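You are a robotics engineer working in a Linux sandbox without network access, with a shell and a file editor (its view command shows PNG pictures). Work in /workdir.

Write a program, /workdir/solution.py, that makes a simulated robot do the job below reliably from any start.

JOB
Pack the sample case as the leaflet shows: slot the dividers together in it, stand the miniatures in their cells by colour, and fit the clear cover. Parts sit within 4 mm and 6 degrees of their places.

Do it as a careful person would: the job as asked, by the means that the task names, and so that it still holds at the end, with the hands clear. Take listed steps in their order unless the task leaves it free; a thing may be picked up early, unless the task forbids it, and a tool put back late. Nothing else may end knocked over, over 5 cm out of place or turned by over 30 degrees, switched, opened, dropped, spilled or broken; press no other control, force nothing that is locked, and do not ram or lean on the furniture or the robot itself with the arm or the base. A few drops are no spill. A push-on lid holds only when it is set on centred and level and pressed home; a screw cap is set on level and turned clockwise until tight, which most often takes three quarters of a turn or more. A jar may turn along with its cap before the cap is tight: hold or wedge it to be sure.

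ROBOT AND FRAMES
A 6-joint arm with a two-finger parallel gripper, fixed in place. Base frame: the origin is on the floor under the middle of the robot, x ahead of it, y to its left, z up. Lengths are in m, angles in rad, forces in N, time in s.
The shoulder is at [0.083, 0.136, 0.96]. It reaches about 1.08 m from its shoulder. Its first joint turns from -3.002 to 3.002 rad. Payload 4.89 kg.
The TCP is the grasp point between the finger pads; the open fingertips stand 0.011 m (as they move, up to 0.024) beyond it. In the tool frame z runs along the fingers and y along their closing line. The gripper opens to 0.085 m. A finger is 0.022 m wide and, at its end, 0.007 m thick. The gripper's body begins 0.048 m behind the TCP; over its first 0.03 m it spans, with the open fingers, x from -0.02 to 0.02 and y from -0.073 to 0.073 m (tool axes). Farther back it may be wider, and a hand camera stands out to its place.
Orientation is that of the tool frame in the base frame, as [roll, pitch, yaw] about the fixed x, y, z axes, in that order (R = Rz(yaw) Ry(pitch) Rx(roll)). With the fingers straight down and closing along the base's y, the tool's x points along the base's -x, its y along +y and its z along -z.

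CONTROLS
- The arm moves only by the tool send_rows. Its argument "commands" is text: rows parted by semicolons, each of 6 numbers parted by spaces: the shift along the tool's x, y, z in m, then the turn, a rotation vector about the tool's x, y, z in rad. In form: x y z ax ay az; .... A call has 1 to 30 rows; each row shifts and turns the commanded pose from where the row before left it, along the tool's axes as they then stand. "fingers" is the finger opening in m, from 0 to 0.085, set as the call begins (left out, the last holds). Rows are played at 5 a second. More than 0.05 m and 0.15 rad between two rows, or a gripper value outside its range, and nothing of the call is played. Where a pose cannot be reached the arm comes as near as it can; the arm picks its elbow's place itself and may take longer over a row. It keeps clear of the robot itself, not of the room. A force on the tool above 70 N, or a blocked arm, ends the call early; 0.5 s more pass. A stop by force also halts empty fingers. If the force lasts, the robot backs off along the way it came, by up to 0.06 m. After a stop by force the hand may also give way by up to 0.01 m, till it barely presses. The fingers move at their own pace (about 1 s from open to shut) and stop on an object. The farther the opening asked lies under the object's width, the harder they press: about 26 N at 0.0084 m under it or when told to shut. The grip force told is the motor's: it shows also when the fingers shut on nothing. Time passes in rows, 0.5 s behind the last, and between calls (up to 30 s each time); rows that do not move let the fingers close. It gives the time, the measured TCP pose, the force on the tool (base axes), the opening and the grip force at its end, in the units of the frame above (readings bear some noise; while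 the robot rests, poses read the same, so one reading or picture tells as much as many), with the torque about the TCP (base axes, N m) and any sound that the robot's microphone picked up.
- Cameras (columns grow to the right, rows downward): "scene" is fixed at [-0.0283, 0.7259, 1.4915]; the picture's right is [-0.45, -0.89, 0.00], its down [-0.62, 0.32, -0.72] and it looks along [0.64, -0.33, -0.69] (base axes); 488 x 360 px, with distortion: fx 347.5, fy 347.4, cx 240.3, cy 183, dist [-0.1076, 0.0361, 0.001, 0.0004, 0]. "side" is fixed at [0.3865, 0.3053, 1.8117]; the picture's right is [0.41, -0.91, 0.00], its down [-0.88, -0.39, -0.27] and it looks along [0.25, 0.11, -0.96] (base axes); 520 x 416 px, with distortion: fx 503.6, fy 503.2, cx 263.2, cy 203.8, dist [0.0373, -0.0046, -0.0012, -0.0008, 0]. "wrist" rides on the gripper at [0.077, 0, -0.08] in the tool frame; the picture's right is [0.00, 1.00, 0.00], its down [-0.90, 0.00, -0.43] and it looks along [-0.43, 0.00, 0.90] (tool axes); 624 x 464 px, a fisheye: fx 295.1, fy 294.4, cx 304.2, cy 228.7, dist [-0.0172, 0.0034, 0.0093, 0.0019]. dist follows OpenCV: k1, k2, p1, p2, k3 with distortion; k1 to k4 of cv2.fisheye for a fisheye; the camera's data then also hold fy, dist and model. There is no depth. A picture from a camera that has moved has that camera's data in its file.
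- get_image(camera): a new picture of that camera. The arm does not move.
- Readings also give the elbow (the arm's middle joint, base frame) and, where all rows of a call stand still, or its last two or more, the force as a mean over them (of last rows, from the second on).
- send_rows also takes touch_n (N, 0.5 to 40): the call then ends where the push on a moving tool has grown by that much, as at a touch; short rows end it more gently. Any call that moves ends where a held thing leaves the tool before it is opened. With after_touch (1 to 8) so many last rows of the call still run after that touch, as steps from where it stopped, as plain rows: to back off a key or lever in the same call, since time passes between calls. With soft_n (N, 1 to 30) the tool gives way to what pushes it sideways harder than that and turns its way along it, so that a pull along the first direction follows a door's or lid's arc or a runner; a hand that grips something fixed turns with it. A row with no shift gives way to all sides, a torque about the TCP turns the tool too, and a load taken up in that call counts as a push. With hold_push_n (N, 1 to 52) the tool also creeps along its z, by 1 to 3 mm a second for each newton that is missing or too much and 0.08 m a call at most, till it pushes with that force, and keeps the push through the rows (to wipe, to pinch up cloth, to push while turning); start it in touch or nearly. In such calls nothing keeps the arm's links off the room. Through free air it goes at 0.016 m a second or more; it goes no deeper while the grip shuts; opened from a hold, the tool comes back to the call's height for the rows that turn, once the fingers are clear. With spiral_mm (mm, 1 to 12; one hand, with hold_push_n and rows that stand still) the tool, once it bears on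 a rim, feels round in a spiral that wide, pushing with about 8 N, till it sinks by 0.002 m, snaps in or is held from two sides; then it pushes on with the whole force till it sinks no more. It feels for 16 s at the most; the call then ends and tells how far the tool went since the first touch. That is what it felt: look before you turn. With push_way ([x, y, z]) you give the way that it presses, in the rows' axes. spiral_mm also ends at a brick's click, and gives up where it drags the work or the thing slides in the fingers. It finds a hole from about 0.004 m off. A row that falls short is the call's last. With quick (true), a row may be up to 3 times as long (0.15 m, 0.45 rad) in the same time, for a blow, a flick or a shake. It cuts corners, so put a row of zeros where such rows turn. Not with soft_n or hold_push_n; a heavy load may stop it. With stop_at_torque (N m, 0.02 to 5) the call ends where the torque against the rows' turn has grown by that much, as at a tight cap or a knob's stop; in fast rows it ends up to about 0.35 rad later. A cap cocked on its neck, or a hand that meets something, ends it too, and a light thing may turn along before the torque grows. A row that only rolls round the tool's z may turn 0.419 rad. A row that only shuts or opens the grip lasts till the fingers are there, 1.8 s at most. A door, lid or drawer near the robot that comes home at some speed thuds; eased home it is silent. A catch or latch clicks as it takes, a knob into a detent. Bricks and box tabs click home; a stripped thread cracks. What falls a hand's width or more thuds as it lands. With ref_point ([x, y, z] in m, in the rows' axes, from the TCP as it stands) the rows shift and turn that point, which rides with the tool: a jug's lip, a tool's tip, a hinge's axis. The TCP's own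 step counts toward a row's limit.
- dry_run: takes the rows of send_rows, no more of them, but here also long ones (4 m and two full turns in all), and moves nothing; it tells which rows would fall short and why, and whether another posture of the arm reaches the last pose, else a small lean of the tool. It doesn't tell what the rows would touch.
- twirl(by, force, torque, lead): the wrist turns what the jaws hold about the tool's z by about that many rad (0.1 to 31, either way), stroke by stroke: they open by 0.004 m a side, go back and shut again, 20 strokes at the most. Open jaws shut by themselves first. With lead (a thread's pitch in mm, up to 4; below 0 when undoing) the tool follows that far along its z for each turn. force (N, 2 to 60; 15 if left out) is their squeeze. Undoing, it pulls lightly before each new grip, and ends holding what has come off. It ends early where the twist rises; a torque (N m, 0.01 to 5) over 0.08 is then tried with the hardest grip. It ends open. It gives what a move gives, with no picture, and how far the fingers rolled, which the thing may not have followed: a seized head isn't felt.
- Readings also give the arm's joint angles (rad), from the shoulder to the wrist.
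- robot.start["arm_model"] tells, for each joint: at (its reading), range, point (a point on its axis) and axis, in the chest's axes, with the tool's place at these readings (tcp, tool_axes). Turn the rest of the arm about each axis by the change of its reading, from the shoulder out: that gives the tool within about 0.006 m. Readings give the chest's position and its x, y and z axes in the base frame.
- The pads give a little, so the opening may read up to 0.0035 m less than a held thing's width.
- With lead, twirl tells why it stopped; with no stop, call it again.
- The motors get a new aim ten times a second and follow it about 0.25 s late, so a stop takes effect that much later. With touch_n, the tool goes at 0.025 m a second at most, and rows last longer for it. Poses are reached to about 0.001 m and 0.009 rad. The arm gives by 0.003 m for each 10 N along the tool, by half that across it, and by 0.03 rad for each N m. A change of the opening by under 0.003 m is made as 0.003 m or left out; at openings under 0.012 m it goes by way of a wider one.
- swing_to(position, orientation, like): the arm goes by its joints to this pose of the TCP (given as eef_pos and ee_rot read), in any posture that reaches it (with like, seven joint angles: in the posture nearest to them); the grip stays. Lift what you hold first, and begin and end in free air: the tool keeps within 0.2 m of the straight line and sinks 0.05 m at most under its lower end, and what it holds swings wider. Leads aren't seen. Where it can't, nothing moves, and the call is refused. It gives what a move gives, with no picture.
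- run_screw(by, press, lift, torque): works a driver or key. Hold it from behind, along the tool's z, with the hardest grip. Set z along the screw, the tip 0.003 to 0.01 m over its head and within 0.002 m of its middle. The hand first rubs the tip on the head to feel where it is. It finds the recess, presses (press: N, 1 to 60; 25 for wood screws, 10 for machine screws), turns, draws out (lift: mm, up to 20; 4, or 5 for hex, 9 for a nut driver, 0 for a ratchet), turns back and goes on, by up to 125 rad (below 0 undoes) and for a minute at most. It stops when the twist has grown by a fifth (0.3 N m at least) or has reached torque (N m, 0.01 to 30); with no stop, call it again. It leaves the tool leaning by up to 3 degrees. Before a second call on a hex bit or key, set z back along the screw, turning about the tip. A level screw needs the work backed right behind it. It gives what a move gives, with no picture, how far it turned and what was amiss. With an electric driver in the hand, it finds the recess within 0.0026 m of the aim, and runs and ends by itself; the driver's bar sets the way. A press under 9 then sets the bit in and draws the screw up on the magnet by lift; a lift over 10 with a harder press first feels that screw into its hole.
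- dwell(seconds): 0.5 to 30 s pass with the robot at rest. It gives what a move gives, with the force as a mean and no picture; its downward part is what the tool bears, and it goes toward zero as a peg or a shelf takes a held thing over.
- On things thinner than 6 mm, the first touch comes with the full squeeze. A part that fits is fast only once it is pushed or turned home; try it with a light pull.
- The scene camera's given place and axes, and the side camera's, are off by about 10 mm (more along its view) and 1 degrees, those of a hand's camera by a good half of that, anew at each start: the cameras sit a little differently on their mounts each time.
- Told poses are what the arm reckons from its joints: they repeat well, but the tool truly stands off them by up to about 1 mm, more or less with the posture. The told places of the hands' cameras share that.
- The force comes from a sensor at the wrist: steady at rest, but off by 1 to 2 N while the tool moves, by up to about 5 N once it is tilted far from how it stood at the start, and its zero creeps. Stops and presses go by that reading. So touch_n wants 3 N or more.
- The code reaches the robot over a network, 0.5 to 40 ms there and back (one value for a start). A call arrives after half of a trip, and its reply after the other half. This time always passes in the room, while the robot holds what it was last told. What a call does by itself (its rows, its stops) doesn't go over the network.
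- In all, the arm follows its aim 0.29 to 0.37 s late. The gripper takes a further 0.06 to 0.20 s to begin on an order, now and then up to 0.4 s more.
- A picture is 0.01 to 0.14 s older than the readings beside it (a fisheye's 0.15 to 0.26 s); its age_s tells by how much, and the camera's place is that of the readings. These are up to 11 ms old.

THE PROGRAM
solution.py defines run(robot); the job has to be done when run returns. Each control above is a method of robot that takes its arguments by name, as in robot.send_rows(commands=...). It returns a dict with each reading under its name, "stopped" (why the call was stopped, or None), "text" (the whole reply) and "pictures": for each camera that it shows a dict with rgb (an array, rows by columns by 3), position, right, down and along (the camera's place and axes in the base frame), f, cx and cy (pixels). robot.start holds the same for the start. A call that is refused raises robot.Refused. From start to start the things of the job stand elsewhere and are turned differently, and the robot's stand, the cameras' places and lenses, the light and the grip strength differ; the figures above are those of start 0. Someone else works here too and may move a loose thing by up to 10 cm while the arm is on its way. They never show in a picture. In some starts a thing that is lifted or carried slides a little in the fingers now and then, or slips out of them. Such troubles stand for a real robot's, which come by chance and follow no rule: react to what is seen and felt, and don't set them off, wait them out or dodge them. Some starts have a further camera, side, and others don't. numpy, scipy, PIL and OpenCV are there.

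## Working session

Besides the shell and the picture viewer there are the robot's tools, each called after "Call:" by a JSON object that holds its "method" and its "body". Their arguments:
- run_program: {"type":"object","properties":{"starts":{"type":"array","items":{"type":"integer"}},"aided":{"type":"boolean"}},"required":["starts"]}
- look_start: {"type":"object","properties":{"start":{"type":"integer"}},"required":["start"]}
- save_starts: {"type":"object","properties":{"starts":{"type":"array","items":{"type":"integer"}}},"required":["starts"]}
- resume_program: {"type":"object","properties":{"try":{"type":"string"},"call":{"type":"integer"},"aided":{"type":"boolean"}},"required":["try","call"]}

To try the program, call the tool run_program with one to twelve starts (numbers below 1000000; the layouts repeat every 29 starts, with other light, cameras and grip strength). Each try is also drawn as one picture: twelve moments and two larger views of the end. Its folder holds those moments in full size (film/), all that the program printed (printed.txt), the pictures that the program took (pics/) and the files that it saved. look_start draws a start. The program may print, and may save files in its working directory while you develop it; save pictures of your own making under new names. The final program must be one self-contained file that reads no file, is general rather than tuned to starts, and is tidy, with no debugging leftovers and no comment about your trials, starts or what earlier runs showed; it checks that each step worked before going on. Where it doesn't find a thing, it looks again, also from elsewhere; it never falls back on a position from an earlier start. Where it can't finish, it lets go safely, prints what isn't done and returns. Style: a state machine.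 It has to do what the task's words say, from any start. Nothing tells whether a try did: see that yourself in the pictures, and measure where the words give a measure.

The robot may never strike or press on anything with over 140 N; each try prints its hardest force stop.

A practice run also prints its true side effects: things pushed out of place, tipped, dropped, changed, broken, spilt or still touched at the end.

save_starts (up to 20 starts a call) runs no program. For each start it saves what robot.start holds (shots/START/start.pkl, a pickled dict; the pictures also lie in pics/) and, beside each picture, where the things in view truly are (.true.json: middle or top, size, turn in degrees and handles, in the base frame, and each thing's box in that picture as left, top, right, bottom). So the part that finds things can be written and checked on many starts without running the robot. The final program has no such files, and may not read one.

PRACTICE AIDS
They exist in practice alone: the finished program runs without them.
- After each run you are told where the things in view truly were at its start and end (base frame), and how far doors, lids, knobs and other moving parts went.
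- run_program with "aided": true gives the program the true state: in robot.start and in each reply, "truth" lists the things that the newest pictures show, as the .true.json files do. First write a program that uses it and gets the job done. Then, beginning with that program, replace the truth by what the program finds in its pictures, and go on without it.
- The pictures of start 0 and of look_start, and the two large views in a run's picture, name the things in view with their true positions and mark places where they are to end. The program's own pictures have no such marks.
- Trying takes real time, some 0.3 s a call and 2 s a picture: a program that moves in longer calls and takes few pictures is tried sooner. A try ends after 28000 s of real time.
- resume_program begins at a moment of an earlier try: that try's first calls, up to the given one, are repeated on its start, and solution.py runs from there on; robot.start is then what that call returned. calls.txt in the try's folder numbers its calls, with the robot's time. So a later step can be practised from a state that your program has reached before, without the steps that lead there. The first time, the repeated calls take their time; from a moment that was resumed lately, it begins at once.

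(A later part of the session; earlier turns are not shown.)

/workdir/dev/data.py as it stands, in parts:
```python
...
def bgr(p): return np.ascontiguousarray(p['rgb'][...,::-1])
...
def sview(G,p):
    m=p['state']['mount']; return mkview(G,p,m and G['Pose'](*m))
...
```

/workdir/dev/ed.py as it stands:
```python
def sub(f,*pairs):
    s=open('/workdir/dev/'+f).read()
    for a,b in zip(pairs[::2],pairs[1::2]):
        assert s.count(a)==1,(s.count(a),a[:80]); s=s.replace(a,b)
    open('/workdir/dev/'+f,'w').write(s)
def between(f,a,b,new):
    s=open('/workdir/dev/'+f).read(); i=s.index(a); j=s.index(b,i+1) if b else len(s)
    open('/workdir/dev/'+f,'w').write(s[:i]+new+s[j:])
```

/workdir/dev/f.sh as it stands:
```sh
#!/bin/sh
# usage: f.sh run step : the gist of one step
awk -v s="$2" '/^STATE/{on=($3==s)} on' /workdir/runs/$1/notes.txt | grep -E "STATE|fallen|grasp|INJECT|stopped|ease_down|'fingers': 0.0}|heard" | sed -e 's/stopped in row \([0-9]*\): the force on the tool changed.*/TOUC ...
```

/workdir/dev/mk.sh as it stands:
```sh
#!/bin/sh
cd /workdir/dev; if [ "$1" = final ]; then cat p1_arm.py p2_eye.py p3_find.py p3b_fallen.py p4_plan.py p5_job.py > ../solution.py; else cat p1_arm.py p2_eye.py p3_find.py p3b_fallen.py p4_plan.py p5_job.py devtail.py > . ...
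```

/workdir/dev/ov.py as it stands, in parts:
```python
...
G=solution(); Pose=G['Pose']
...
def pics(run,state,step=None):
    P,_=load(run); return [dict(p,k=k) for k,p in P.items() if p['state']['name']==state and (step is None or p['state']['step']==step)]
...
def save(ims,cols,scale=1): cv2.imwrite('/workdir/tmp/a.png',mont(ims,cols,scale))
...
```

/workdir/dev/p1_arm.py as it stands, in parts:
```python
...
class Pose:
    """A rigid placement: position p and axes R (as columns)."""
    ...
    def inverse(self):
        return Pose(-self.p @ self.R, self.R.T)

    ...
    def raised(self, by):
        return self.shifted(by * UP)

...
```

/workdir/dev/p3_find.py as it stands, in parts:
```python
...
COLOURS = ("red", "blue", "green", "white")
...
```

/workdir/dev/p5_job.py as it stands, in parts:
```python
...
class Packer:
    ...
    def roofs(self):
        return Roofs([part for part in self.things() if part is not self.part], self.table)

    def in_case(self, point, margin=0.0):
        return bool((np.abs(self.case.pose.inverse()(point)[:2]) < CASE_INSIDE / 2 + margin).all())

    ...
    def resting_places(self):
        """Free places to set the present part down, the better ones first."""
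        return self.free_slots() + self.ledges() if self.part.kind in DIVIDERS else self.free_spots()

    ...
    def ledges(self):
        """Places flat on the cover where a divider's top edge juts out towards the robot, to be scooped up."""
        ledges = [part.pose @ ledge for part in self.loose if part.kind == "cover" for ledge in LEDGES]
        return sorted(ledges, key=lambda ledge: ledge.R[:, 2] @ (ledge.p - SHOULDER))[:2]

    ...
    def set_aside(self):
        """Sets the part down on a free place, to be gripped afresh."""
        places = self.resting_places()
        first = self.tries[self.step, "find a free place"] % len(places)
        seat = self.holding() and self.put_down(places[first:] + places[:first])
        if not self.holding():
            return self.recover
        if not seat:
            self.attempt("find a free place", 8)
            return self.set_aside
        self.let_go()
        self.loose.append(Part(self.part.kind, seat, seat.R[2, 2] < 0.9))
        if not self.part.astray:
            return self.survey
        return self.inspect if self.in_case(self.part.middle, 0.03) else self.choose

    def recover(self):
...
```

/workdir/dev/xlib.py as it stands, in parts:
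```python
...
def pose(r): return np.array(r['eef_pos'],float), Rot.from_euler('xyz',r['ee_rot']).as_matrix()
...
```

```bash
cd /workdir/dev; python3 - <<'E'
from ed import *
sub('p5_job.py','''        return self.inspect if self.in_case(self.part.middle, 0.03) else self.choose
''','''        return self.inspect if self.part.kind in COLOURS and self.in_case(self.part.middle, 0.03) else self.choose
''')
E
./mk.sh; cat > t45.py <<'E'
# plan offline on the gathered drops
from ov import *
import sys,time
Part=G['Part']
for s in sys.argv[1:]:
    ps=pics(s if '_' in s else '019_start'+s,'gather'); st=ps[0]['state']; o=st['lost']; kind=o['name'].split()[0]
    P=lambda p:Pose(*p)
    K=G['Packer'].__new__(G['Packer']); K.case=Part('case',P(st['case'])); K.rack=Part('rack',P(st['rack'])); K.done=st['done']; K.loose=[Part(k,P(p),a) for k,p,a in st['loose'] if np.linalg.norm(Part(k,P(p)).middle-o['centre'])>0.003 ]; K.middle=np.array([0,0,st['table']]); K.part=None
    if kind in G['DIVIDERS']:
        T=[t for t in ps[0]['truth'] if 'divider' in t['name'] and not t.get('tilt')]
        K.loose=[p for p in K.loose if p.kind not in G['DIVIDERS'] or any(np.linalg.norm(p.middle-t['centre'])<0.01 for t in T)]
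    views=[sview(G,p) for p in ps]
    K.part,sc=G['find_fallen_divider'](views,kind,np.array([*o['centre'][:2],st['table']]),0.1,K.roofs()); t=time.time()
    g,l=G['best_grasp'](K.part,K.resting_places(),K.roofs())
    print(s,kind,'tilt',o['tilt'],'%.2f'%sc,'lack %.1f'%(l*1e3),'thick %.0f'%(g.thickness*1e3),'tilt %.0f'%np.degrees(np.arccos(-g.hand.R[2,2])),'slant %.2f'%g.hand.R[2,1],'extra %.0f'%(g.extra*1e3),'at',np.round(g.hold.inverse()([0,0,G['fingertip'](g.thickness)])*1e3),'%.1fs'%(time.time()-t))
    for ledge in K.ledges():
        K.part=Part(kind,ledge.raised(-0.004),True); g,l=G['best_grasp'](K.part,K.resting_places(),K.roofs())
        print('      ledge lack %.1f'%(l*1e3),'thick %.0f'%(g.thickness*1e3),'tilt %.0f'%np.degrees(np.arccos(-g.hand.R[2,2])),'extra %.0f'%(g.extra*1e3),'at',np.round(g.hold.inverse()([0,0,G['fingertip'](g.thickness)])*1e3),np.round(G['posture'](g.hand),2))
E
python3 t45.py 0 1 2 3 4 5 6 8 10 11
```

```text
1807 ../solution.py
0 short tilt 50 0.70 lack 0.0 thick 3 tilt 47 slant -0.73 extra 0 at [ 0.  0. 18.] 1.3s
      ledge lack 0.0 thick 3 tilt 57 extra 48 at [ 0.  0. 18.] [ 0.44 -0.41  0.5 ]
      ledge lack 0.0 thick 3 tilt 57 extra 48 at [ 0.  0. 18.] [0.5  0.35 2.34]
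1 short tilt 95 0.83 lack 0.8 thick 44 tilt 6 slant 0.09 extra 0 at [-43.  -1.  22.] 2.3s
      ledge lack 0.0 thick 3 tilt 57 extra 48 at [-43.  -0.  26.] [ 0.37 -0.35  0.44]
      ledge lack 0.0 thick 3 tilt 58 extra 48 at [-43.  -0.  26.] [0.5  0.5  2.38]
2 long tilt 46 0.64 lack 0.0 thick 3 tilt 23 slant -0.37 extra 33 at [ 0.  0. 18.] 0.2s
      ledge lack 0.0 thick 3 tilt 57 extra 48 at [ 0.  0. 18.] [ 0.37 -0.42  0.73]
      ledge lack 0.0 thick 3 tilt 57 extra 48 at [ 0.  0. 18.] [0.5  0.41 2.66]
3 short tilt 67 0.79 lack 6.6 thick 44 tilt 36 slant -0.35 extra 0 at [-14.   1.  22.] 1.4s
      ledge lack 0.0 thick 3 tilt 57 extra 48 at [ 0.  0. 18.] [ 0.46 -0.41  0.55]
      ledge lack 0.0 thick 3 tilt 58 extra 48 at [ 0.  0. 18.] [0.52 0.34 2.34]
4 long tilt 82 0.67 lack 8.1 thick 44 tilt 19 slant -0.32 extra 0 at [83. -4. 22.] 1.5s
      ledge lack 0.0 thick 3 tilt 57 extra 48 at [ 0.  0. 18.] [ 0.39 -0.45  0.36]
      ledge lack 0.0 thick 3 tilt 57 extra 48 at [ 0.  0. 18.] [0.44 0.4  2.34]
5 long tilt 87 0.78 lack 2.8 thick 44 tilt 14 slant -0.05 extra 0 at [-42.   0.  22.] 1.4s
      ledge lack 0.0 thick 3 tilt 57 extra 48 at [21.  0. 18.] [ 0.29 -0.34  0.87]
      ledge lack 0.0 thick 3 tilt 57 extra 48 at [ 0.  0. 18.] [ 0.49  0.6  -0.1 ]
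6 short tilt 90 0.89 lack 0.0 thick 44 tilt 1 slant -0.01 extra 0 at [58.  5. 22.] 2.2s
      ledge lack 0.0 thick 3 tilt 57 extra 48 at [ 0.  0. 18.] [ 0.31 -0.43  0.74]
      ledge lack 0.0 thick 3 tilt 56 extra 48 at [ 0.  0. 18.] [0.49 0.45 2.74]
8 short tilt 14 0.49 lack 0.0 thick 3 tilt 29 slant -0.11 extra 0 at [-0. -0. 18.] 0.2s
      ledge lack 0.0 thick 3 tilt 58 extra 48 at [ 0.  0. 18.] [0.53 0.32 2.49]
      ledge lack 0.0 thick 3 tilt 58 extra 48 at [-14.  -0.  18.] [ 0.42 -0.51  0.28]
10 long tilt 0 0.26 lack 0.0 thick 3 tilt 4 slant -0.06 extra 0 at [-21.  -0.  18.] 0.2s
      ledge lack 0.0 thick 3 tilt 57 extra 48 at [ 0.  0. 18.] [ 0.35 -0.46  0.53]
      ledge lack 0.0 thick 3 tilt 58 extra 48 at [ 0.  0. 18.] [0.47 0.42 2.49]
11 short tilt 16 0.39 lack 0.0 thick 3 tilt 48 slant 0.02 extra 0 at [-0. -0. 18.] 0.3s
      ledge lack 0.0 thick 3 tilt 58 extra 48 at [-0. -0. 18.] [0.48 0.12 1.95]
      ledge lack 0.0 thick 3 tilt 57 extra 48 at [ 0.  0. 18.] [ 0.5  -0.41  0.62]
```

Call:
{"method": "run_program", "body": {"starts": [0,1,2,3,4,5,6,7,8,9], "aided": true}}

```text
start 0: the program ran to its end; ended at 667 s after 446 calls; force stops 0; side effects: none; picture: runs/021_start0/film.png
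truly, at the start (base frame, m): sample case middle [0.655, 0.373, 0.767], turned 109.0 degrees; long divider middle [0.935, 0.309, 0.768], turned -45.0 degrees; long divider middle [0.962, 0.326, 0.768], turned -45.0 degrees; short divider middle [0.877, 0.241, 0.768], turned -45.0 degrees; short divider middle [0.898, 0.262, 0.768], turned -45.0 degrees; short divider middle [0.919, 0.283, 0.768], turned -45.0 degrees; red miniature middle [0.584, 0.626, 0.789], turned 144.0 degrees; red miniature middle [0.332, 0.69, 0.789], turned 51.0 degrees; red miniature middle [0.562, 0.508, 0.789], turned 58.0 degrees; blue miniature middle [0.326, 0.58, 0.789], turned -39.0 degrees; blue miniature middle [0.379, 0.499, 0.789], turned -74.0 degrees; blue miniature middle [0.469, 0.642, 0.789], turned -63.0 degrees; green miniature middle [0.519, 0.693, 0.789], turned -127.0 degrees; green miniature middle [0.728, 0.515, 0.789], turned -108.0 degrees; green miniature middle [0.523, 0.577, 0.789], turned -57.0 degrees; white miniature middle [0.434, 0.759, 0.789], turned -20.0 degrees
truly, at the end (base frame, m): sample case middle [0.656, 0.373, 0.767], turned 109.0 degrees; long divider middle [0.636, 0.367, 0.77], turned 109.0 degrees; long divider middle [0.677, 0.381, 0.77], turned 109.0 degrees; short divider middle [0.656, 0.374, 0.77], turned 19.0 degrees; short divider middle [0.643, 0.415, 0.77], turned 19.0 degrees; short divider middle [0.944, 0.301, 0.768], turned 135.0 degrees; red miniature middle [0.584, 0.626, 0.789], turned 144.0 degrees; red miniature middle [0.332, 0.69, 0.789], turned 51.0 degrees; red miniature middle [0.562, 0.508, 0.789], turned 58.0 degrees; blue miniature middle [0.326, 0.58, 0.789], turned -39.0 degrees; blue miniature middle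 [0.379, 0.499, 0.789], turned -74.0 degrees; blue miniature middle [0.469, 0.642, 0.789], turned -63.0 degrees; green miniature middle [0.519, 0.693, 0.789], turned -127.0 degrees; green miniature middle [0.728, 0.515, 0.789], turned -108.0 degrees; green miniature middle [0.523, 0.577, 0.789], turned -57.0 degrees; white miniature middle [0.434, 0.759, 0.789], turned -20.0 degrees
drops {4: 0.15}
Cannot finish: too many tries to find a free place
Not in place: short divider, red miniature, red miniature, red miniature, blue miniature, blue miniature, blue miniature, green miniature, green miniature, green miniature, white miniature, white miniature, white miniature, cover
MB 381 calls 446 pics 47 real 496 repeats {'carry0': 2, 'carry1': 2, 'carry2': 2, 'carry3': 2, 'take4': 3, 'choose4': 2, 'size_up_divider4': 2, 'plan_rescue4': 2, 'set_aside4': 10}

start 1: the program ran to its end; ended at 274 s after 148 calls; force stops 0; side effects: none; picture: runs/021_start1/film.png
truly, at the start (base frame, m): sample case middle [0.616, 0.464, 0.767], turned 27.0 degrees; long divider middle [0.87, 0.375, 0.768], turned -45.0 degrees; long divider middle [0.891, 0.396, 0.768], turned -45.0 degrees; short divider middle [0.806, 0.311, 0.768], turned -45.0 degrees; short divider middle [0.827, 0.332, 0.768], turned -45.0 degrees; short divider middle [0.849, 0.354, 0.768], turned -45.0 degrees; red miniature middle [0.385, 0.69, 0.789], turned 82.0 degrees; red miniature middle [0.298, 0.681, 0.789], turned -10.0 degrees; red miniature middle [0.573, 0.635, 0.789], turned 114.0 degrees; blue miniature middle [0.247, 0.588, 0.789], turned 24.0 degrees; blue miniature middle [0.305, 0.546, 0.789], turned 73.0 degrees; blue miniature middle [0.529, 0.819, 0.789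], turned -11.0 degrees; green miniature middle [0.339, 0.749, 0.789], turned -36.0 degrees; green miniature middle [0.493, 0.727, 0.789], turned -45.0 degrees; green miniature middle [0.492, 0.556, 0.789], turned 100.0 degrees; white miniature middle [0.47, 0.864, 0.789], turned 179.0 degrees
truly, at the end (base frame, m): sample case middle [0.617, 0.466, 0.767], turned 27.0 degrees; long divider middle [0.627, 0.446, 0.77], turned 27.0 degrees; long divider middle [0.607, 0.485, 0.77], turned 27.0 degrees; short divider middle [0.617, 0.466, 0.77], turned 117.0 degrees; short divider middle [0.827, 0.332, 0.768], turned -45.0 degrees; short divider middle [0.849, 0.354, 0.768], turned -45.0 degrees; red miniature middle [0.385, 0.69, 0.789], turned 82.0 degrees; red miniature middle [0.298, 0.681, 0.789], turned -10.0 degrees; red miniature middle [0.573, 0.635, 0.789], turned 114.0 degrees; blue miniature middle [0.247, 0.588, 0.789], turned 24.0 degrees; blue miniature middle [0.305, 0.546, 0.789], turned 73.0 degrees; blue miniature middle [0.529, 0.819, 0.789], turned -11.0 degrees; green miniature middle [0.339, 0.749, 0.789], turned -36.0 degrees; green miniature middle [0.493, 0.727, 0.789], turned -45.0 degrees; green miniature middle [0.492, 0.556, 0.789], turned 100.0 degrees; white miniature middle [0.47, 0.864, 0.789], turned 179.0 degrees
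drops {2: 0.43}
Cannot finish: STOP
Not in place: short divider, short divider, red miniature, red miniature, red miniature, blue miniature, blue miniature, blue miniature, green miniature, green miniature, green miniature, white miniature, white miniature, white miniature, cover
MB 306 calls 148 pics 32 real 211 repeats {'carry0': 2, 'carry1': 2, 'approach2': 2, 'take2': 2, 'carry2': 3, 'choose2': 2}

start 2: the program ran to its end; ended at 267 s after 151 calls; force stops 0; side effects: none; picture: runs/021_start2/film.png
truly, at the start (base frame, m): sample case middle [0.611, 0.4, 0.767], turned -69.0 degrees; long divider middle [0.868, 0.305, 0.768], turned -45.0 degrees; long divider middle [0.891, 0.326, 0.768], turned -45.0 degrees; short divider middle [0.806, 0.241, 0.768], turned -45.0 degrees; short divider middle [0.827, 0.262, 0.768], turned -45.0 degrees; short divider middle [0.848, 0.283, 0.768], turned -45.0 degrees; red miniature middle [0.394, 0.634, 0.789], turned -21.0 degrees; red miniature middle [0.279, 0.593, 0.789], turned 111.0 degrees; red miniature middle [0.491, 0.54, 0.789], turned -93.0 degrees; blue miniature middle [0.238, 0.648, 0.789], turned -97.0 degrees; blue miniature middle [0.326, 0.446, 0.789], turned -9.0 degrees; blue miniature middle [0.521, 0.73, 0.789], turned -153.0 degrees; green miniature middle [0.363, 0.706, 0.789], turned 154.0 degrees; green miniature middle [0.544, 0.597, 0.789], turned -50.0 degrees; green miniature middle [0.448, 0.478, 0.789], turned -15.0 degrees; white miniature middle [0.438, 0.825, 0.789], turned 29.0 degrees
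truly, at the end (base frame, m): sample case middle [0.612, 0.401, 0.767], turned -70.0 degrees; long divider middle [0.591, 0.393, 0.77], turned 110.0 degrees; long divider middle [0.632, 0.408, 0.77], turned 110.0 degrees; short divider middle [0.612, 0.401, 0.77], turned 20.0 degrees; short divider middle [0.827, 0.262, 0.768], turned -45.0 degrees; short divider middle [0.848, 0.283, 0.768], turned -45.0 degrees; red miniature middle [0.394, 0.634, 0.789], turned -21.0 degrees; red miniature middle [0.279, 0.593, 0.789], turned 111.0 degrees; red miniature middle [0.491, 0.54, 0.789], turned -93.0 degrees; blue miniature middle [0.238, 0.648, 0.789], turned -97.0 degrees; blue miniature middle [0.326, 0.446, 0.789], turned -9.0 degrees; blue miniature middle [0.521, 0.73, 0.789], turned -153.0 degrees; green miniature middle [0.363, 0.706, 0.789], turned 154.0 degrees; green miniature middle [0.544, 0.597, 0.789], turned -50.0 degrees; green miniature middle [0.448, 0.478, 0.789], turned -15.0 degrees; white miniature middle [0.438, 0.825, 0.789], turned 29.0 degrees
drops {2: 0.52}
Cannot finish: STOP
Not in place: short divider, short divider, red miniature, red miniature, red miniature, blue miniature, blue miniature, blue miniature, green miniature, green miniature, green miniature, white miniature, white miniature, white miniature, cover
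MB 321 calls 151 pics 32 real 199 repeats {'carry0': 2, 'carry1': 2, 'approach2': 2, 'take2': 2, 'carry2': 3, 'choose2': 2}

start 3: the program ran to its end; ended at 442 s after 240 calls; force stops 0; side effects: none; picture: runs/021_start3/film.png
truly, at the start (base frame, m): sample case middle [0.671, 0.369, 0.767], turned 12.0 degrees; long divider middle [0.94, 0.304, 0.768], turned -45.0 degrees; long divider middle [0.962, 0.326, 0.768], turned -45.0 degrees; short divider middle [0.877, 0.241, 0.768], turned -45.0 degrees; short divider middle [0.898, 0.262, 0.768], turned -45.0 degrees; short divider middle [0.919, 0.283, 0.768], turned -45.0 degrees; red miniature middle [0.452, 0.69, 0.789], turned -93.0 degrees; red miniature middle [0.308, 0.573, 0.789], turned -44.0 degrees; red miniature middle [0.623, 0.55, 0.789], turned -11.0 degrees; blue miniature middle [0.324, 0.642, 0.789], turned 40.0 degrees; blue miniature middle [0.374, 0.498, 0.789], turned -39.0 degrees; blue miniature middle [0.528, 0.615, 0.789], turned 10.0 degrees; green miniature middle [0.499, 0.75, 0.789], turned 42.0 degrees; green miniature middle [0.641, 0.627, 0.789], turned -33.0 degrees; green miniature middle [0.543, 0.522, 0.789], turned -61.0 degrees; white miniature middle [0.394, 0.73, 0.789], turned -49.0 degrees
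truly, at the end (base frame, m): sample case middle [0.673, 0.37, 0.767], turned 13.0 degrees; long divider middle [0.678, 0.349, 0.77], turned 13.0 degrees; long divider middle [0.668, 0.392, 0.77], turned -167.0 degrees; short divider middle [0.673, 0.37, 0.77], turned 103.0 degrees; short divider middle [0.63, 0.361, 0.77], turned 102.0 degrees; short divider middle [0.716, 0.379, 0.77], turned 102.0 degrees; red miniature middle [0.452, 0.69, 0.789], turned -93.0 degrees; red miniature middle [0.308, 0.573, 0.789], turned -44.0 degrees; red miniature middle [0.623, 0.55, 0.789], turned -11.0 degrees; blue miniature middle [0.324, 0.642, 0.789], turned 40.0 degrees; blue miniature middle [0.374, 0.498, 0.789], turned -39.0 degrees; blue miniature middle [0.528, 0.615, 0.789], turned 10.0 degrees; green miniature middle [0.499, 0.75, 0.789], turned 42.0 degrees; green miniature middle [0.641, 0.627, 0.789], turned -33.0 degrees; green miniature middle [0.543, 0.522, 0.789], turned -61.0 degrees; white miniature middle [0.394, 0.73, 0.789], turned -49.0 degrees
drops {4: 0.52}
Cannot finish: STOP
Not in place: red miniature, red miniature, red miniature, blue miniature, blue miniature, blue miniature, green miniature, green miniature, green miniature, white miniature, white miniature, white miniature, cover
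MB 344 calls 240 pics 44 real 321 repeats {'carry0': 2, 'carry1': 2, 'carry2': 2, 'carry3': 2, 'approach4': 2, 'take4': 3, 'carry4': 3, 'choose4': 3}

start 4: the program ran to its end; ended at 697 s after 454 calls; force stops 0; side effects: none; picture: runs/021_start4/film.png
truly, at the start (base frame, m): sample case middle [0.654, 0.435, 0.767], turned -99.0 degrees; long divider middle [0.87, 0.304, 0.768], turned -45.0 degrees; long divider middle [0.891, 0.325, 0.768], turned -45.0 degrees; short divider middle [0.806, 0.24, 0.768], turned -45.0 degrees; short divider middle [0.827, 0.262, 0.768], turned -45.0 degrees; short divider middle [0.849, 0.283, 0.768], turned -45.0 degrees; red miniature middle [0.436, 0.623, 0.789], turned -122.0 degrees; red miniature middle [0.288, 0.667, 0.789], turned 13.0 degrees; red miniature middle [0.46, 0.54, 0.789], turned -134.0 degrees; blue miniature middle [0.233, 0.587, 0.789], turned -94.0 degrees; blue miniature middle [0.309, 0.487, 0.789], turned -40.0 degrees; blue miniature middle [0.516, 0.659, 0.789], turned -79.0 degrees; green miniature middle [0.415, 0.717, 0.789], turned 19.0 degrees; green miniature middle [0.565, 0.576, 0.789], turned 71.0 degrees; green miniature middle [0.481, 0.372, 0.789], turned -53.0 degrees; white miniature middle [0.524, 0.735, 0.789], turned -137.0 degrees
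truly, at the end (base frame, m): sample case middle [0.654, 0.435, 0.767], turned -99.0 degrees; long divider middle [0.633, 0.439, 0.77], turned 81.0 degrees; long divider middle [0.676, 0.431, 0.77], turned 81.0 degrees; short divider middle [0.891, 0.325, 0.768], turned 135.0 degrees; short divider middle [0.654, 0.435, 0.77], turned -9.0 degrees; short divider middle [0.662, 0.478, 0.77], turned -9.0 degrees; red miniature middle [0.436, 0.623, 0.789], turned -122.0 degrees; red miniature middle [0.288, 0.667, 0.789], turned 13.0 degrees; red miniature middle [0.46, 0.54, 0.789], turned -134.0 degrees; blue miniature middle [0.233, 0.587, 0.789], turned -94.0 degrees; blue miniature middle [0.309, 0.487, 0.789], turned -40.0 degrees; blue miniature middle [0.516, 0.659, 0.789], turned -79.0 degrees; green miniature middle [0.415, 0.717, 0.789], turned 19.0 degrees; green miniature middle [0.565, 0.576, 0.789], turned 71.0 degrees; green miniature middle [0.481, 0.372, 0.789], turned -53.0 degrees; white miniature middle [0.524, 0.735, 0.789], turned -137.0 degrees
drops {4: 0.47}
Cannot finish: too many tries to find a free place
Not in place: short divider, red miniature, red miniature, red miniature, blue miniature, blue miniature, blue miniature, green miniature, green miniature, green miniature, white miniature, white miniature, white miniature, cover
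MB 392 calls 454 pics 53 real 526 repeats {'carry0': 2, 'carry1': 2, 'carry2': 2, 'carry3': 2, 'take4': 3, 'choose4': 2, 'size_up_divider4': 3, 'plan_rescue4': 2, 'set_aside4': 10}

start 5: the program ran to its end; ended at 432 s after 251 calls; force stops 0; side effects: none; picture: runs/021_start5/film.png
truly, at the start (base frame, m): sample case middle [0.509, 0.454, 0.767], turned 42.0 degrees; long divider middle [0.799, 0.375, 0.768], turned -45.0 degrees; long divider middle [0.82, 0.396, 0.768], turned -45.0 degrees; short divider middle [0.735, 0.311, 0.768], turned -45.0 degrees; short divider middle [0.756, 0.333, 0.768], turned -45.0 degrees; short divider middle [0.778, 0.354, 0.768], turned -46.0 degrees; red miniature middle [0.333, 0.699, 0.789], turned 156.0 degrees; red miniature middle [0.192, 0.729, 0.789], turned -53.0 degrees; red miniature middle [0.441, 0.617, 0.789], turned 101.0 degrees; blue miniature middle [0.179, 0.61, 0.789], turned -49.0 degrees; blue miniature middle [0.239, 0.536, 0.789], turned 161.0 degrees; blue miniature middle [0.408, 0.776, 0.789], turned -136.0 degrees; green miniature middle [0.258, 0.781, 0.789], turned -124.0 degrees; green miniature middle [0.52, 0.641, 0.789], turned -133.0 degrees; green miniature middle [0.335, 0.544, 0.789], turned 66.0 degrees; white miniature middle [0.349, 0.862, 0.789], turned -31.0 degrees
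truly, at the end (base frame, m): sample case middle [0.508, 0.455, 0.767], turned 43.0 degrees; long divider middle [0.523, 0.439, 0.77], turned 43.0 degrees; long divider middle [0.493, 0.471, 0.77], turned 43.0 degrees; short divider middle [0.508, 0.455, 0.77], turned -47.0 degrees; short divider middle [0.475, 0.425, 0.77], turned -47.0 degrees; short divider middle [0.541, 0.484, 0.77], turned -48.0 degrees; red miniature middle [0.333, 0.699, 0.789], turned 156.0 degrees; red miniature middle [0.192, 0.729, 0.789], turned -53.0 degrees; red miniature middle [0.441, 0.617, 0.789], turned 101.0 degrees; blue miniature middle [0.179, 0.61, 0.789], turned -49.0 degrees; blue miniature middle [0.239, 0.536, 0.789], turned 161.0 degrees; blue miniature middle [0.408, 0.776, 0.789], turned -136.0 degrees; green miniature middle [0.258, 0.781, 0.789], turned -124.0 degrees; green miniature middle [0.52, 0.641, 0.789], turned -133.0 degrees; green miniature middle [0.335, 0.544, 0.789], turned 66.0 degrees; white miniature middle [0.349, 0.862, 0.789], turned -31.0 degrees
drops {4: 0.53}
Cannot finish: STOP
Not in place: red miniature, red miniature, red miniature, blue miniature, blue miniature, blue miniature, green miniature, green miniature, green miniature, white miniature, white miniature, white miniature, cover
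MB 377 calls 251 pics 50 real 315 repeats {'carry0': 2, 'carry1': 2, 'carry2': 2, 'carry3': 2, 'approach4': 2, 'take4': 3, 'carry4': 3, 'choose4': 3, 'size_up_divider4': 2}

start 6: the program ran to its end; ended at 479 s after 266 calls; force stops 0; side effects: none; picture: runs/021_start6/film.png
truly, at the start (base frame, m): sample case middle [0.673, 0.43, 0.767], turned 128.0 degrees; long divider middle [0.87, 0.304, 0.768], turned -45.0 degrees; long divider middle [0.891, 0.325, 0.768], turned -45.0 degrees; short divider middle [0.806, 0.24, 0.768], turned -45.0 degrees; short divider middle [0.827, 0.262, 0.768], turned -45.0 degrees; short divider middle [0.849, 0.283, 0.768], turned -45.0 degrees; red miniature middle [0.385, 0.638, 0.789], turned 55.0 degrees; red miniature middle [0.274, 0.661, 0.789], turned -14.0 degrees; red miniature middle [0.494, 0.553, 0.789], turned -57.0 degrees; blue miniature middle [0.235, 0.55, 0.789], turned -52.0 degrees; blue miniature middle [0.289, 0.494, 0.789], turned 129.0 degrees; blue miniature middle [0.571, 0.756, 0.789], turned 60.0 degrees; green miniature middle [0.31, 0.756, 0.789], turned 137.0 degrees; green miniature middle [0.607, 0.575, 0.789], turned -125.0 degrees; green miniature middle [0.386, 0.462, 0.789], turned -95.0 degrees; white miniature middle [0.502, 0.714, 0.789], turned 61.0 degrees
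truly, at the end (base frame, m): sample case middle [0.672, 0.43, 0.767], turned 129.0 degrees; long divider middle [0.655, 0.416, 0.77], turned -52.0 degrees; long divider middle [0.689, 0.444, 0.77], turned -52.0 degrees; short divider middle [0.699, 0.395, 0.77], turned 39.0 degrees; short divider middle [0.645, 0.464, 0.77], turned 38.0 degrees; short divider middle [0.672, 0.43, 0.77], turned 39.0 degrees; red miniature middle [0.385, 0.638, 0.789], turned 55.0 degrees; red miniature middle [0.274, 0.661, 0.789], turned -14.0 degrees; red miniature middle [0.494, 0.553, 0.789], turned -57.0 degrees; blue miniature middle [0.235, 0.55, 0.789], turned -52.0 degrees; blue miniature middle [0.289, 0.494, 0.789], turned 129.0 degrees; blue miniature middle [0.571, 0.756, 0.789], turned 60.0 degrees; green miniature middle [0.31, 0.756, 0.789], turned 137.0 degrees; green miniature middle [0.607, 0.575, 0.789], turned -125.0 degrees; green miniature middle [0.386, 0.462, 0.789], turned -95.0 degrees; white miniature middle [0.502, 0.714, 0.789], turned 61.0 degrees
drops {4: 0.84}
Cannot finish: STOP
Not in place: red miniature, red miniature, red miniature, blue miniature, blue miniature, blue miniature, green miniature, green miniature, green miniature, white miniature, white miniature, white miniature, cover
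MB 379 calls 266 pics 50 real 373 repeats {'carry0': 2, 'carry1': 2, 'carry2': 2, 'carry3': 2, 'approach4': 2, 'take4': 4, 'carry4': 3, 'choose4': 4, 'size_up_divider4': 2, 'plan_rescue4': 2, 'set_aside4': 2}

start 7: the program ran to its end; ended at 598 s after 312 calls; force stops 0; side effects: none; picture: runs/021_start7/film.png
truly, at the start (base frame, m): sample case middle [0.69, 0.529, 0.767], turned 110.0 degrees; long divider middle [0.907, 0.408, 0.768], turned -45.0 degrees; long divider middle [0.926, 0.431, 0.768], turned -45.0 degrees; short divider middle [0.841, 0.346, 0.768], turned -45.0 degrees; short divider middle [0.863, 0.368, 0.768], turned -45.0 degrees; short divider middle [0.884, 0.389, 0.768], turned -45.0 degrees; red miniature middle [0.526, 0.706, 0.789], turned -13.0 degrees; red miniature middle [0.298, 0.67, 0.789], turned 6.0 degrees; red miniature middle [0.463, 0.655, 0.789], turned -115.0 degrees; blue miniature middle [0.226, 0.723, 0.789], turned -80.0 degrees; blue miniature middle [0.419, 0.594, 0.789], turned 78.0 degrees; blue miniature middle [0.536, 0.787, 0.789], turned -25.0 degrees; green miniature middle [0.327, 0.836, 0.789], turned -2.0 degrees; green miniature middle [0.593, 0.739, 0.789], turned 68.0 degrees; green miniature middle [0.491, 0.436, 0.789], turned -164.0 degrees; white miniature middle [0.442, 0.836, 0.789], turned -13.0 degrees
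truly, at the end (base frame, m): sample case middle [0.691, 0.528, 0.767], turned 111.0 degrees; long divider middle [0.67, 0.521, 0.77], turned 111.0 degrees; long divider middle [0.712, 0.536, 0.77], turned 111.0 degrees; short divider middle [0.691, 0.529, 0.77], turned 21.0 degrees; short divider middle [0.706, 0.488, 0.77], turned 20.0 degrees; short divider middle [0.675, 0.569, 0.77], turned 21.0 degrees; red miniature middle [0.526, 0.706, 0.789], turned -13.0 degrees; red miniature middle [0.298, 0.67, 0.789], turned 6.0 degrees; red miniature middle [0.463, 0.655, 0.789], turned -115.0 degrees; blue miniature middle [0.226, 0.723, 0.789], turned -80.0 degrees; blue miniature middle [0.419, 0.594, 0.789], turned 78.0 degrees; blue miniature middle [0.536, 0.787, 0.789], turned -25.0 degrees; green miniature middle [0.327, 0.836, 0.789], turned -2.0 degrees; green miniature middle [0.593, 0.739, 0.789], turned 68.0 degrees; green miniature middle [0.491, 0.436, 0.789], turned -164.0 degrees; white miniature middle [0.442, 0.836, 0.789], turned -13.0 degrees
drops {4: 0.55}
Cannot finish: STOP
Not in place: red miniature, red miniature, red miniature, blue miniature, blue miniature, blue miniature, green miniature, green miniature, green miniature, white miniature, white miniature, white miniature, cover
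MB 366 calls 312 pics 79 real 438 repeats {'approach0': 2, 'take0': 3, 'carry0': 3, 'survey0': 2, 'take_stock0': 2, 'read_rack0': 2, 'choose0': 4, 'size_up_divider0': 2, 'carry1': 2, 'carry2': 2, 'carry3': 2, 'approach4': 6, 'choose4': 7, 'take4': 2, 'carry4': 3, 'survey4': 2, 'take_stock4': 2, 'read_rack4': 2}

start 8: the program ran to its end; ended at 388 s after 216 calls; force stops 0; side effects: none; picture: runs/021_start8/film.png
truly, at the start (base frame, m): sample case middle [0.728, 0.364, 0.767], turned 108.0 degrees; long divider middle [0.94, 0.233, 0.768], turned -45.0 degrees; long divider middle [0.962, 0.255, 0.768], turned -45.0 degrees; short divider middle [0.877, 0.17, 0.768], turned -45.0 degrees; short divider middle [0.898, 0.191, 0.768], turned -45.0 degrees; short divider middle [0.919, 0.212, 0.768], turned -45.0 degrees; red miniature middle [0.46, 0.444, 0.789], turned 173.0 degrees; red miniature middle [0.327, 0.616, 0.789], turned -1.0 degrees; red miniature middle [0.577, 0.3, 0.789], turned -115.0 degrees; blue miniature middle [0.248, 0.548, 0.789], turned 132.0 degrees; blue miniature middle [0.333, 0.427, 0.789], turned -127.0 degrees; blue miniature middle [0.606, 0.615, 0.789], turned 0.0 degrees; green miniature middle [0.425, 0.686, 0.789], turned -131.0 degrees; green miniature middle [0.661, 0.526, 0.789], turned -70.0 degrees; green miniature middle [0.508, 0.395, 0.789], turned -91.0 degrees; white miniature middle [0.559, 0.663, 0.789], turned 82.0 degrees
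truly, at the end (base frame, m): sample case middle [0.728, 0.365, 0.767], turned 108.0 degrees; long divider middle [0.707, 0.358, 0.77], turned 108.0 degrees; long divider middle [0.749, 0.371, 0.77], turned 108.0 degrees; short divider middle [0.741, 0.323, 0.77], turned 18.0 degrees; short divider middle [0.728, 0.365, 0.77], turned 18.0 degrees; short divider middle [0.715, 0.406, 0.77], turned 17.0 degrees; red miniature middle [0.46, 0.444, 0.789], turned 173.0 degrees; red miniature middle [0.327, 0.616, 0.789], turned -1.0 degrees; red miniature middle [0.577, 0.3, 0.789], turned -115.0 degrees; blue miniature middle [0.248, 0.548, 0.789], turned 132.0 degrees; blue miniature middle [0.333, 0.427, 0.789], turned -127.0 degrees; blue miniature middle [0.606, 0.615, 0.789], turned 0.0 degrees; green miniature middle [0.425, 0.686, 0.789], turned -131.0 degrees; green miniature middle [0.661, 0.526, 0.789], turned -70.0 degrees; green miniature middle [0.508, 0.395, 0.789], turned -91.0 degrees; white miniature middle [0.559, 0.663, 0.789], turned 82.0 degrees
drops {4: 0.47}
Cannot finish: STOP
Not in place: red miniature, red miniature, red miniature, blue miniature, blue miniature, blue miniature, green miniature, green miniature, green miniature, white miniature, white miniature, white miniature, cover
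MB 311 calls 216 pics 38 real 295 repeats {'carry0': 2, 'carry1': 2, 'carry2': 2, 'carry3': 2, 'approach4': 2, 'take4': 2, 'carry4': 3, 'choose4': 2}

start 9: the program ran to its end; ended at 200 s after 116 calls; force stops 0; side effects: none; picture: runs/021_start9/film.png
truly, at the start (base frame, m): sample case middle [0.648, 0.289, 0.767], turned -43.0 degrees; long divider middle [0.905, 0.198, 0.768], turned -45.0 degrees; long divider middle [0.926, 0.22, 0.768], turned -45.0 degrees; short divider middle [0.841, 0.135, 0.768], turned -45.0 degrees; short divider middle [0.863, 0.156, 0.768], turned -45.0 degrees; short divider middle [0.884, 0.177, 0.768], turned -45.0 degrees; red miniature middle [0.444, 0.511, 0.789], turned 54.0 degrees; red miniature middle [0.398, 0.638, 0.789], turned -39.0 degrees; red miniature middle [0.64, 0.467, 0.789], turned -67.0 degrees; blue miniature middle [0.269, 0.483, 0.789], turned -166.0 degrees; blue miniature middle [0.299, 0.395, 0.789], turned 175.0 degrees; blue miniature middle [0.583, 0.618, 0.789], turned -144.0 degrees; green miniature middle [0.339, 0.588, 0.789], turned -47.0 degrees; green miniature middle [0.497, 0.548, 0.789], turned 92.0 degrees; green miniature middle [0.473, 0.327, 0.789], turned 173.0 degrees; white miniature middle [0.458, 0.689, 0.789], turned 134.0 degrees
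truly, at the end (base frame, m): sample case middle [0.648, 0.289, 0.767], turned -43.0 degrees; long divider middle [0.632, 0.273, 0.77], turned -43.0 degrees; long divider middle [0.663, 0.305, 0.77], turned -43.0 degrees; short divider middle [0.841, 0.135, 0.768], turned -45.0 degrees; short divider middle [0.863, 0.156, 0.768], turned -45.0 degrees; short divider middle [0.884, 0.177, 0.768], turned -45.0 degrees; red miniature middle [0.444, 0.511, 0.789], turned 54.0 degrees; red miniature middle [0.398, 0.638, 0.789], turned -39.0 degrees; red miniature middle [0.64, 0.467, 0.789], turned -67.0 degrees; blue miniature middle [0.269, 0.483, 0.789], turned -166.0 degrees; blue miniature middle [0.299, 0.395, 0.789], turned 175.0 degrees; blue miniature middle [0.583, 0.618, 0.789], turned -144.0 degrees; green miniature middle [0.339, 0.588, 0.789], turned -47.0 degrees; green miniature middle [0.497, 0.548, 0.789], turned 92.0 degrees; green miniature middle [0.473, 0.327, 0.789], turned 173.0 degrees; white miniature middle [0.458, 0.689, 0.789], turned 134.0 degrees
drops {1: 0.24}
Cannot finish: STOP
Not in place: short divider, short divider, short divider, red miniature, red miniature, red miniature, blue miniature, blue miniature, blue miniature, green miniature, green miniature, green miniature, white miniature, white miniature, white miniature, cover
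MB 305 calls 116 pics 29 real 168 repeats {'carry0': 2, 'approach1': 2, 'take1': 2, 'carry1': 3, 'choose1': 2}
```

```bash
cd /workdir/dev; ./f.sh 021_start0 4 | head -42; echo; ./f.sh 021_start6 4 | head -40
```

```text
@approach @take  #163 t291 1 {'fingers': 0.0} [919.7 284.1 781.5] F [-0.58 -0.15 0.21] w2.9 
@carry  INJECT drop at row 1 of 17
 #167 t296 1 {'fingers': 0.0} [884.7 271.8 901.2] F [0.48 0.39 0.14] w0.0 
@recover @survey @take_stock @read_rack @choose @size_up_divider  fallen short 0.79 [904. 268. 763.] tilt 89 err [-0.4 -0.4 0.5] true tilt 90
@plan_rescue  grasp lack 0.0 thick 44 tilt 1 phi 90 slant 0.02 extra 0 at [ 0. 5. 22.]
@take  #198 t367 1 {'fingers': 0.0} [904.5 267.4 779.5] F [-0.17 -0.42 0.21] w43.9 
@set_aside  #203 t377 5 t6.0 [743.5 71.8 834.1] F [-0.1 -0.1 0.1] w43.9 TOUCH r5
 ease_down -> 0.3 mm
@choose @size_up_divider  fallen short 0.72 [742. 72. 814.] tilt 90 err [-0.6 -1. 1.3] true tilt 90
@plan_rescue  grasp lack 0.0 thick 3 tilt 57 phi 0 slant -0.84 extra 48 at [-58. -0. 26.]
@take  #221 t423 1 {'fingers': 0.0} [774.4 19.8 840.6] F [-1.6 -3.68 -1.64] w3.6 
@set_aside  #226 t436 9 t6.0 [898.6 346.2 825.1] F [-0.1 0.6 0.4] w3.1 TOUCH r6
 ease_down -> 28.9 mm
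 #229 t440 6 t6.0 [900.2 346.5 808.9] F [-1. 0.7 0.2] w3.1 TOUCH r6
 ease_down -> 12.7 mm
 #232 t442 3 t6.0 [898.8 345.6 809.1] F [ 0.7 -0.1 0.2] w2.9 TOUCH r3
 ease_down -> 12.9 mm
 #235 t445 3 t6.0 [899.9 346.6 809.2] F [-0.6 0.5 1.1] w3.1 TOUCH r3
 ease_down -> 13.0 mm
 #238 t448 3 t6.0 [898.5 344.8 809.1] F [0.6 0.4 0.4] w3.1 TOUCH r3
 ease_down -> 12.9 mm
 #241 t451 3 t6.0 [900.6 347.8 809.5] F [ 0. -0.1 1.3] w3.1 TOUCH r3
 ease_down -> 13.3 mm
 #244 t454 3 t6.0 [897.8 344. 809.4] F [0. 0.9 0.9] w3.1 TOUCH r3
 ease_down -> 13.2 mm
@set_aside  #248 t459 9 t6.0 [898.6 345.8 825.3] F [0.1 0.9 0.5] w3.1 TOUCH r6
 ease_down -> 29.1 mm
 #251 t462 6 t6.0 [900. 346.3 825.5] F [-0.5 0.8 0.9] w2.9 TOUCH r3
 ease_down -> 29.3 mm
 #254 t466 6 t6.0 [898.2 346.3 809.2] F [-0.5 0.1 0.3] w2.9 TOUCH r6
 ease_down -> 13.0 mm
 #257 t468 3 t6.0 [900.3 347.5 809.4] F [-0.6 -0.4 0.7] w3.1 TOUCH r3
 ease_down -> 13.2 mm
 #260 t471 3 t6.0 [898.4 344.4 809.3] F [0.1 0.2 0.3] w3.1 TOUCH r3
 ease_down -> 13.1 mm
 #263 t474 3 t6.0 [900.6 348. 809.2] F [-0.6 -0.1 0.7] w3.1 TOUCH r3
 ease_down -> 13.0 mm
 #266 t477 3 t6.0 [897.7 343.8 809.5] F [0.7 1.6 0.3] w3.1 TOUCH r3
 ease_down -> 13.3 mm
@set_aside  #270 t483 9 t6.0 [877.8 325.1 825.3] F [0.2 0.3 0.9] w3.1 TOUCH r6
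 ease_down -> 29.1 mm
 #273 t485 6 t6.0 [878.5 324.8 825.4] F [ 0.2 0.4 -0.3] w2.9 TOUCH r3

@approach @take  #159 t268 1 {'fingers': 0.0} [805.5 241.1 802. ] F [0.24 0.53 0.71] w2.9 
@carry  INJECT drop at row 5 of 18
 #163 t273 1 {'fingers': 0.0} [768.7 299.2 921.2] F [0.42 0.37 0.59] w0.0 
@recover @survey @take_stock @read_rack @choose @size_up_divider  fallen short 0.83 [816. 275. 759.] tilt 89 err [0.1 0.8 0.7] true tilt 89
@plan_rescue  grasp lack 0.0 thick 44 tilt 10 phi 90 slant 0.01 extra 0 at [ 0. 5. 22.]
@take  #194 t339 1 {'fingers': 0.0} [818.3 272.5 774.6] F [-0.93 0.33 1.07] w43.9 
@set_aside  ease_down -> -2.0 mm
@choose @size_up_divider  fallen short 0.77 [634. 97. 814.] tilt 91 err [-0.4 -0.5 1.4] true tilt 90
@plan_rescue  grasp lack 0.0 thick 3 tilt 58 phi 0 slant -0.85 extra 48 at [ 0. 0. 18.]
@take  #217 t396 1 {'fingers': 0.0} [623.5 87.4 840.4] F [-0.26 2.2 5.49] w3.6 
@set_aside  #222 t410 9 t6.0 [890.5 325.4 802.5] F [-0.3 0.2 1.1] w2.9 TOUCH r9
 ease_down -> 11.7 mm
@choose @approach @take  #229 t420 1 {'fingers': 0.0} [889.7 325.6 782.1] F [0.22 0.42 0.68] w2.9 
@carry @square_up  #235 t433 16 t20.0 [616. 500. 829.9] F [-0.8 0.1 3.2] w2.9 TOUCH r11
@carry @slot_in  #249 t453 8 t6.0 [698.8 395.4 802.6] F [0.4 0.4 0.8] w2.9 TOUCH r7
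 ease_down -> 18.5 mm
 #252 t456 4 t6.0 [697.4 395.6 803.3] F [ 1. -0.7 2.4] w2.9 TOUCH r3
 ease_down -> 19.2 mm
 #255 t458 4 t6.0 [698.8 395.7 803. ] F [-0.2 -0.4 0.9] w2.9 TOUCH r3
 ease_down -> 18.9 mm
 #259 t463 5 t6.0 [697.2 394.9 784. ] F [1.3 0.2 1.5] w2.9 TOUCH r5
 ease_down -> -0.1 mm
@press_divider  #262 t469 13 {'fingers': 0.0} [697.6 396. 846.9] F [-0.2 0.1 0.7] w0.0 
 #264 t473 6 t8.0 [697.7 395.7 816.8] F [0.2 0.2 1.4] w0.0 TOUCH r6
 ease_down -> -0.1 mm
@choose 
```

```bash
cd /workdir/dev; ./f.sh 021_start7 0 | grep -v "ease_down" | head -32; echo; ./f.sh 021_start7 4 | head -12; echo; for s in 3 5 4; do ./f.sh 021_start$s 4 | grep -E "fallen|grasp|ease_down|'fingers'" | head -12 | cut -c1-170; echo; done
```

```text
@approach @take  #33 t64 1 {'fingers': 0.0} [905.7 407.3 780.6] F [ 0.43 0.83 -0.06] w3.2 
@carry  #35 t67 27 [868. 395.8 899.7] F [ 0.3 0.8 -0.5] w0.0 stopped in row 5: the held thing left the tool; the comm
@recover @survey @take_stock @read_rack @choose @size_up_divider  fallen long 0.73 [895. 399. 776.] tilt 44 err [-0.1 -0.8 -0.5] true tilt 46
@plan_rescue  grasp lack 0.0 thick 3 tilt 46 phi 15 slant 0.69 extra 0 at [-83. -0. 18.]
@take  #66 t135 1 {'fingers': 0.0} [822.4 453.6 790.1] F [1.34 0.46 2.65] w2.8 
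@set_aside  #71 t145 5 t6.0 [842.8 472.9 787. ] F [ 0. -0.3 0.7] w2.8 TOUCH r5
@choose @size_up_divider  fallen short 0.25 [852. 388. 760.] tilt 89 err [-10.5 20. -7.7] true tilt 0
@survey @take_stock @read_rack @choose @approach @take  #106 t214 1 {'fingers': 0.0} [903.9 410.9 780.5] F [ 0.13 -0.63 0.66] w2.8 
@carry @square_up  #113 t230 16 t20.0 [629. 503.8 828.5] F [0. 0. 1.5] w2.8 TOUCH r11
@carry @slot_in  #125 t248 5 t6.0 [670.5 518.6 782.6] F [0.6 0. 1.2] w2.8 TOUCH r5
@press_divider  #128 t255 15 {'fingers': 0.0} [678.2 499.2 846.2] F [-0.2 0. 0.4] w0.0 
 #130 t259 6 t8.0 [678.1 498.5 815.8] F [-0.5 0.7 1.6] w0.0 TOUCH r6
@choose 

@approach @choose @approach @take  #237 t455 1 {'fingers': 0.0} [862.3 367.8 780.4] F [-0.21 1.52 -0.14] w2.8 
@carry  INJECT drop at row 3 of 16
 #240 t459 3 {'fingers': 0.05} [828.6 393.7 900. ] F [-0.3 0.7 -0.7] w49.6 heard: thud
 #241 t461 1 {'fingers': 0.0} [828.5 393.7 900.1] F [-0.26 0.5 -0.7 ] w0.0 
@recover @survey @take_stock @read_rack @choose @approach @choose @survey @take_stock @read_rack @choose @approach @choose @approach @choose @approach @take  #285 t547 1 {'fingers': 0.0} [859.6 370.3 781.1] F [-0.75 0.48 0.65] w2.8 
@carry @square_up @carry @slot_in  #305 t583 6 t6.0 [703.7 486.3 773.7] F [0.6 0.3 0.8] w2.8 TOUCH r6
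 ease_down -> 0.0 mm
@press_divider  #308 t589 13 {'fingers': 0.0} [705.3 487. 846.4] F [-0.9 0.4 0.5] w0.0 
 ease_down -> -0.5 mm
@choose 
@approach @take  #163 t290 1 {'fingers': 0.0} [919.1 283.7 781.2] F [0.22 0.52 0. ] w2.8 
 #166 t294 3 {'fingers': 0.05} [857.4 281.5 900.6] F [ 0.9 0.5 -0.2] w50.1 heard: thud
 #167 t295 1 {'fingers': 0.0} [857.4 281.6 900.1] F [ 0.72 0.23 -0.21] w0.0 
@recover @survey @take_stock @read_rack @choose @size_up_divider  fallen short 0.54 [906. 278. 784.] tilt 1 err [ 0.5 -0.4 0.3] true tilt 0
@plan_rescue  grasp lack 0.0 thick 3 tilt 30 phi 30 slant -0.02 extra 0 at [-0. -0. 18.]
@take  #199 t364 1 {'fingers': 0.0} [896.9 285.7 800.9] F [ 0.96 -2.17 -1.17] w2.8 
 ease_down -> 0.4 mm
@choose @approach @take  #212 t389 1 {'fingers': 0.0} [957.7 326.3 780.6] F [ 3.02 0.68 -0.21] w3.1 
 ease_down -> -0.2 mm
@press_divider  #236 t434 14 {'fingers': 0.0} [714.1 378.8 845.8] F [0.3 0.5 0.1] w0.0 
 ease_down -> -0.3 mm

@approach @take  #164 t274 1 {'fingers': 0.0} [776.8 354.7 780. ] F [-0.24 -0.18 0.39] w2.9 
 #167 t278 3 {'fingers': 0.05} [688.1 391.6 899.5] F [ 0.2 0.3 -0.4] w50.4 heard: thud
 #168 t279 1 {'fingers': 0.0} [688.2 391.6 899.6] F [ 0.2 0.07 -0.09] w0.0 
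@recover @survey @take_stock @read_rack @choose @size_up_divider  fallen short 0.49 [769. 351. 785.] tilt 1 err [-1.5 -0.1 1.2] true tilt 0
@size_up_divider  fallen short 0.45 [770. 352. 784.] tilt 1 err [-1.3 0.6 -0.3] true tilt 0
@plan_rescue  grasp lack 0.0 thick 3 tilt 1 phi 0 slant 0.02 extra 0 at [ 0. 0. 18.]
@take  #211 t366 1 {'fingers': 0.0} [769.8 351.4 803.8] F [-0.31 -0.16 0.04] w2.9 
 ease_down -> -0.0 mm
@choose @approach @take  #223 t384 1 {'fingers': 0.0} [818.6 397.5 780. ] F [-0.58 -0.37 0.14] w2.9 
 ease_down -> 0.0 mm
@press_divider  #247 t424 13 {'fingers': 0.0} [539.7 483.4 845.9] F [-0.1 0.3 0.1] w0.0 
 ease_down -> -0.1 mm

@approach @take  #161 t288 1 {'fingers': 0.0} [805.6 239.4 781. ] F [-0.1 0.19 0.05] w2.7 
 #164 t293 3 {'fingers': 0.05} [744.7 299.3 900. ] F [ 0.1 0.2 -0.2] w49.6 heard: thud
 #165 t295 1 {'fingers': 0.0} [744.5 299.6 899.8] F [-0.09 -0.04 0.25] w0.0 
@recover @survey @take_stock @read_rack @choose @size_up_divider  fallen short 0.85 [821. 255. 763.] tilt 90 err [-0.2 -1.4 0.4] true tilt 90
@size_up_divider  fallen short 0.86 [821. 255. 763.] tilt 90 err [-0.5 -0.9 0.5] true tilt 90
@plan_rescue  grasp lack 0.0 thick 44 tilt 0 phi 90 slant 0.00 extra 0 at [ 0. 5. 22.]
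@take  #208 t387 1 {'fingers': 0.0} [819.9 255.2 779.1] F [-0.16 -0.19 0.64] w44.1 
@set_aside  ease_down -> -2.4 mm
@choose @size_up_divider  fallen short 0.76 [651. 193. 814.] tilt 90 err [-0.7 -1.2 1.3] true tilt 90
@plan_rescue  grasp lack 0.0 thick 3 tilt 57 phi 0 slant 0.84 extra 48 at [ 0. 0. 18.]
@take  #230 t438 1 {'fingers': 0.0} [642.2 200.1 839.2] F [-0.93 -0.09 2.34] w3.2 
 ease_down -> 12.5 mm
```

```bash
cd /workdir/dev; cat > t42.py <<'E'
from ov import *
ps=pics('021_start7','approach',4)+pics('021_start7','read_rack',0)+pics('021_start7','read_rack',4)
ims=[]
for p in ps:
    v=sview(G,p); st=p['state']
    if st['name']=='approach':
        r=G['find_divider']([v],Pose(*st['part'])); T=[o for o in p['truth'] if 'short' in o['name']]; o=min(T,key=lambda o:np.linalg.norm(o['centre']-st['part'][0]))
        print(p['k'],'expected-true',np.round(Pose(*st['part']).inverse()(o['centre'])*1e3,1),r and (r.kind,np.round(r.pose.inverse()(o['centre'])*1e3,1)),o.get('tilt'))
    else:
        r=[G['find_divider']([v],Pose(*st['rack'])@s) for s in G['SLOTS']]; print(p['k'],[x and x.kind for x in r])
    ims.append(np.ascontiguousarray(bgr(p)[20:340,130:480]))
save(ims,4,1.0)
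E
python3 t42.py
```

```text
56 expected-true [13.1 -0.6 21.8] ('short', array([ 0.3, -0.3, 21.8])) 0
57 expected-true [ 0.3 -0.3 21.8] ('short', array([ 0.1, -0.6, 21.8])) 0
66 expected-true [-1.9  0.6 30.8] None 9
75 expected-true [ 16.3 -28.9  30.8] None 9
76 expected-true [16.1 -1.3 30.8] ('short', array([ 0.6, -1.3, 30.8])) 9
77 expected-true [ 0.6 -1.3 30.8] ('short', array([-0.5, -1.6, 30.8])) 9
23 ['long', None, None, 'short', 'short']
43 ['long', 'long', 'short', 'short', 'short']
65 [None, None, None, 'short', None]
74 [None, None, None, 'short', 'short']
```

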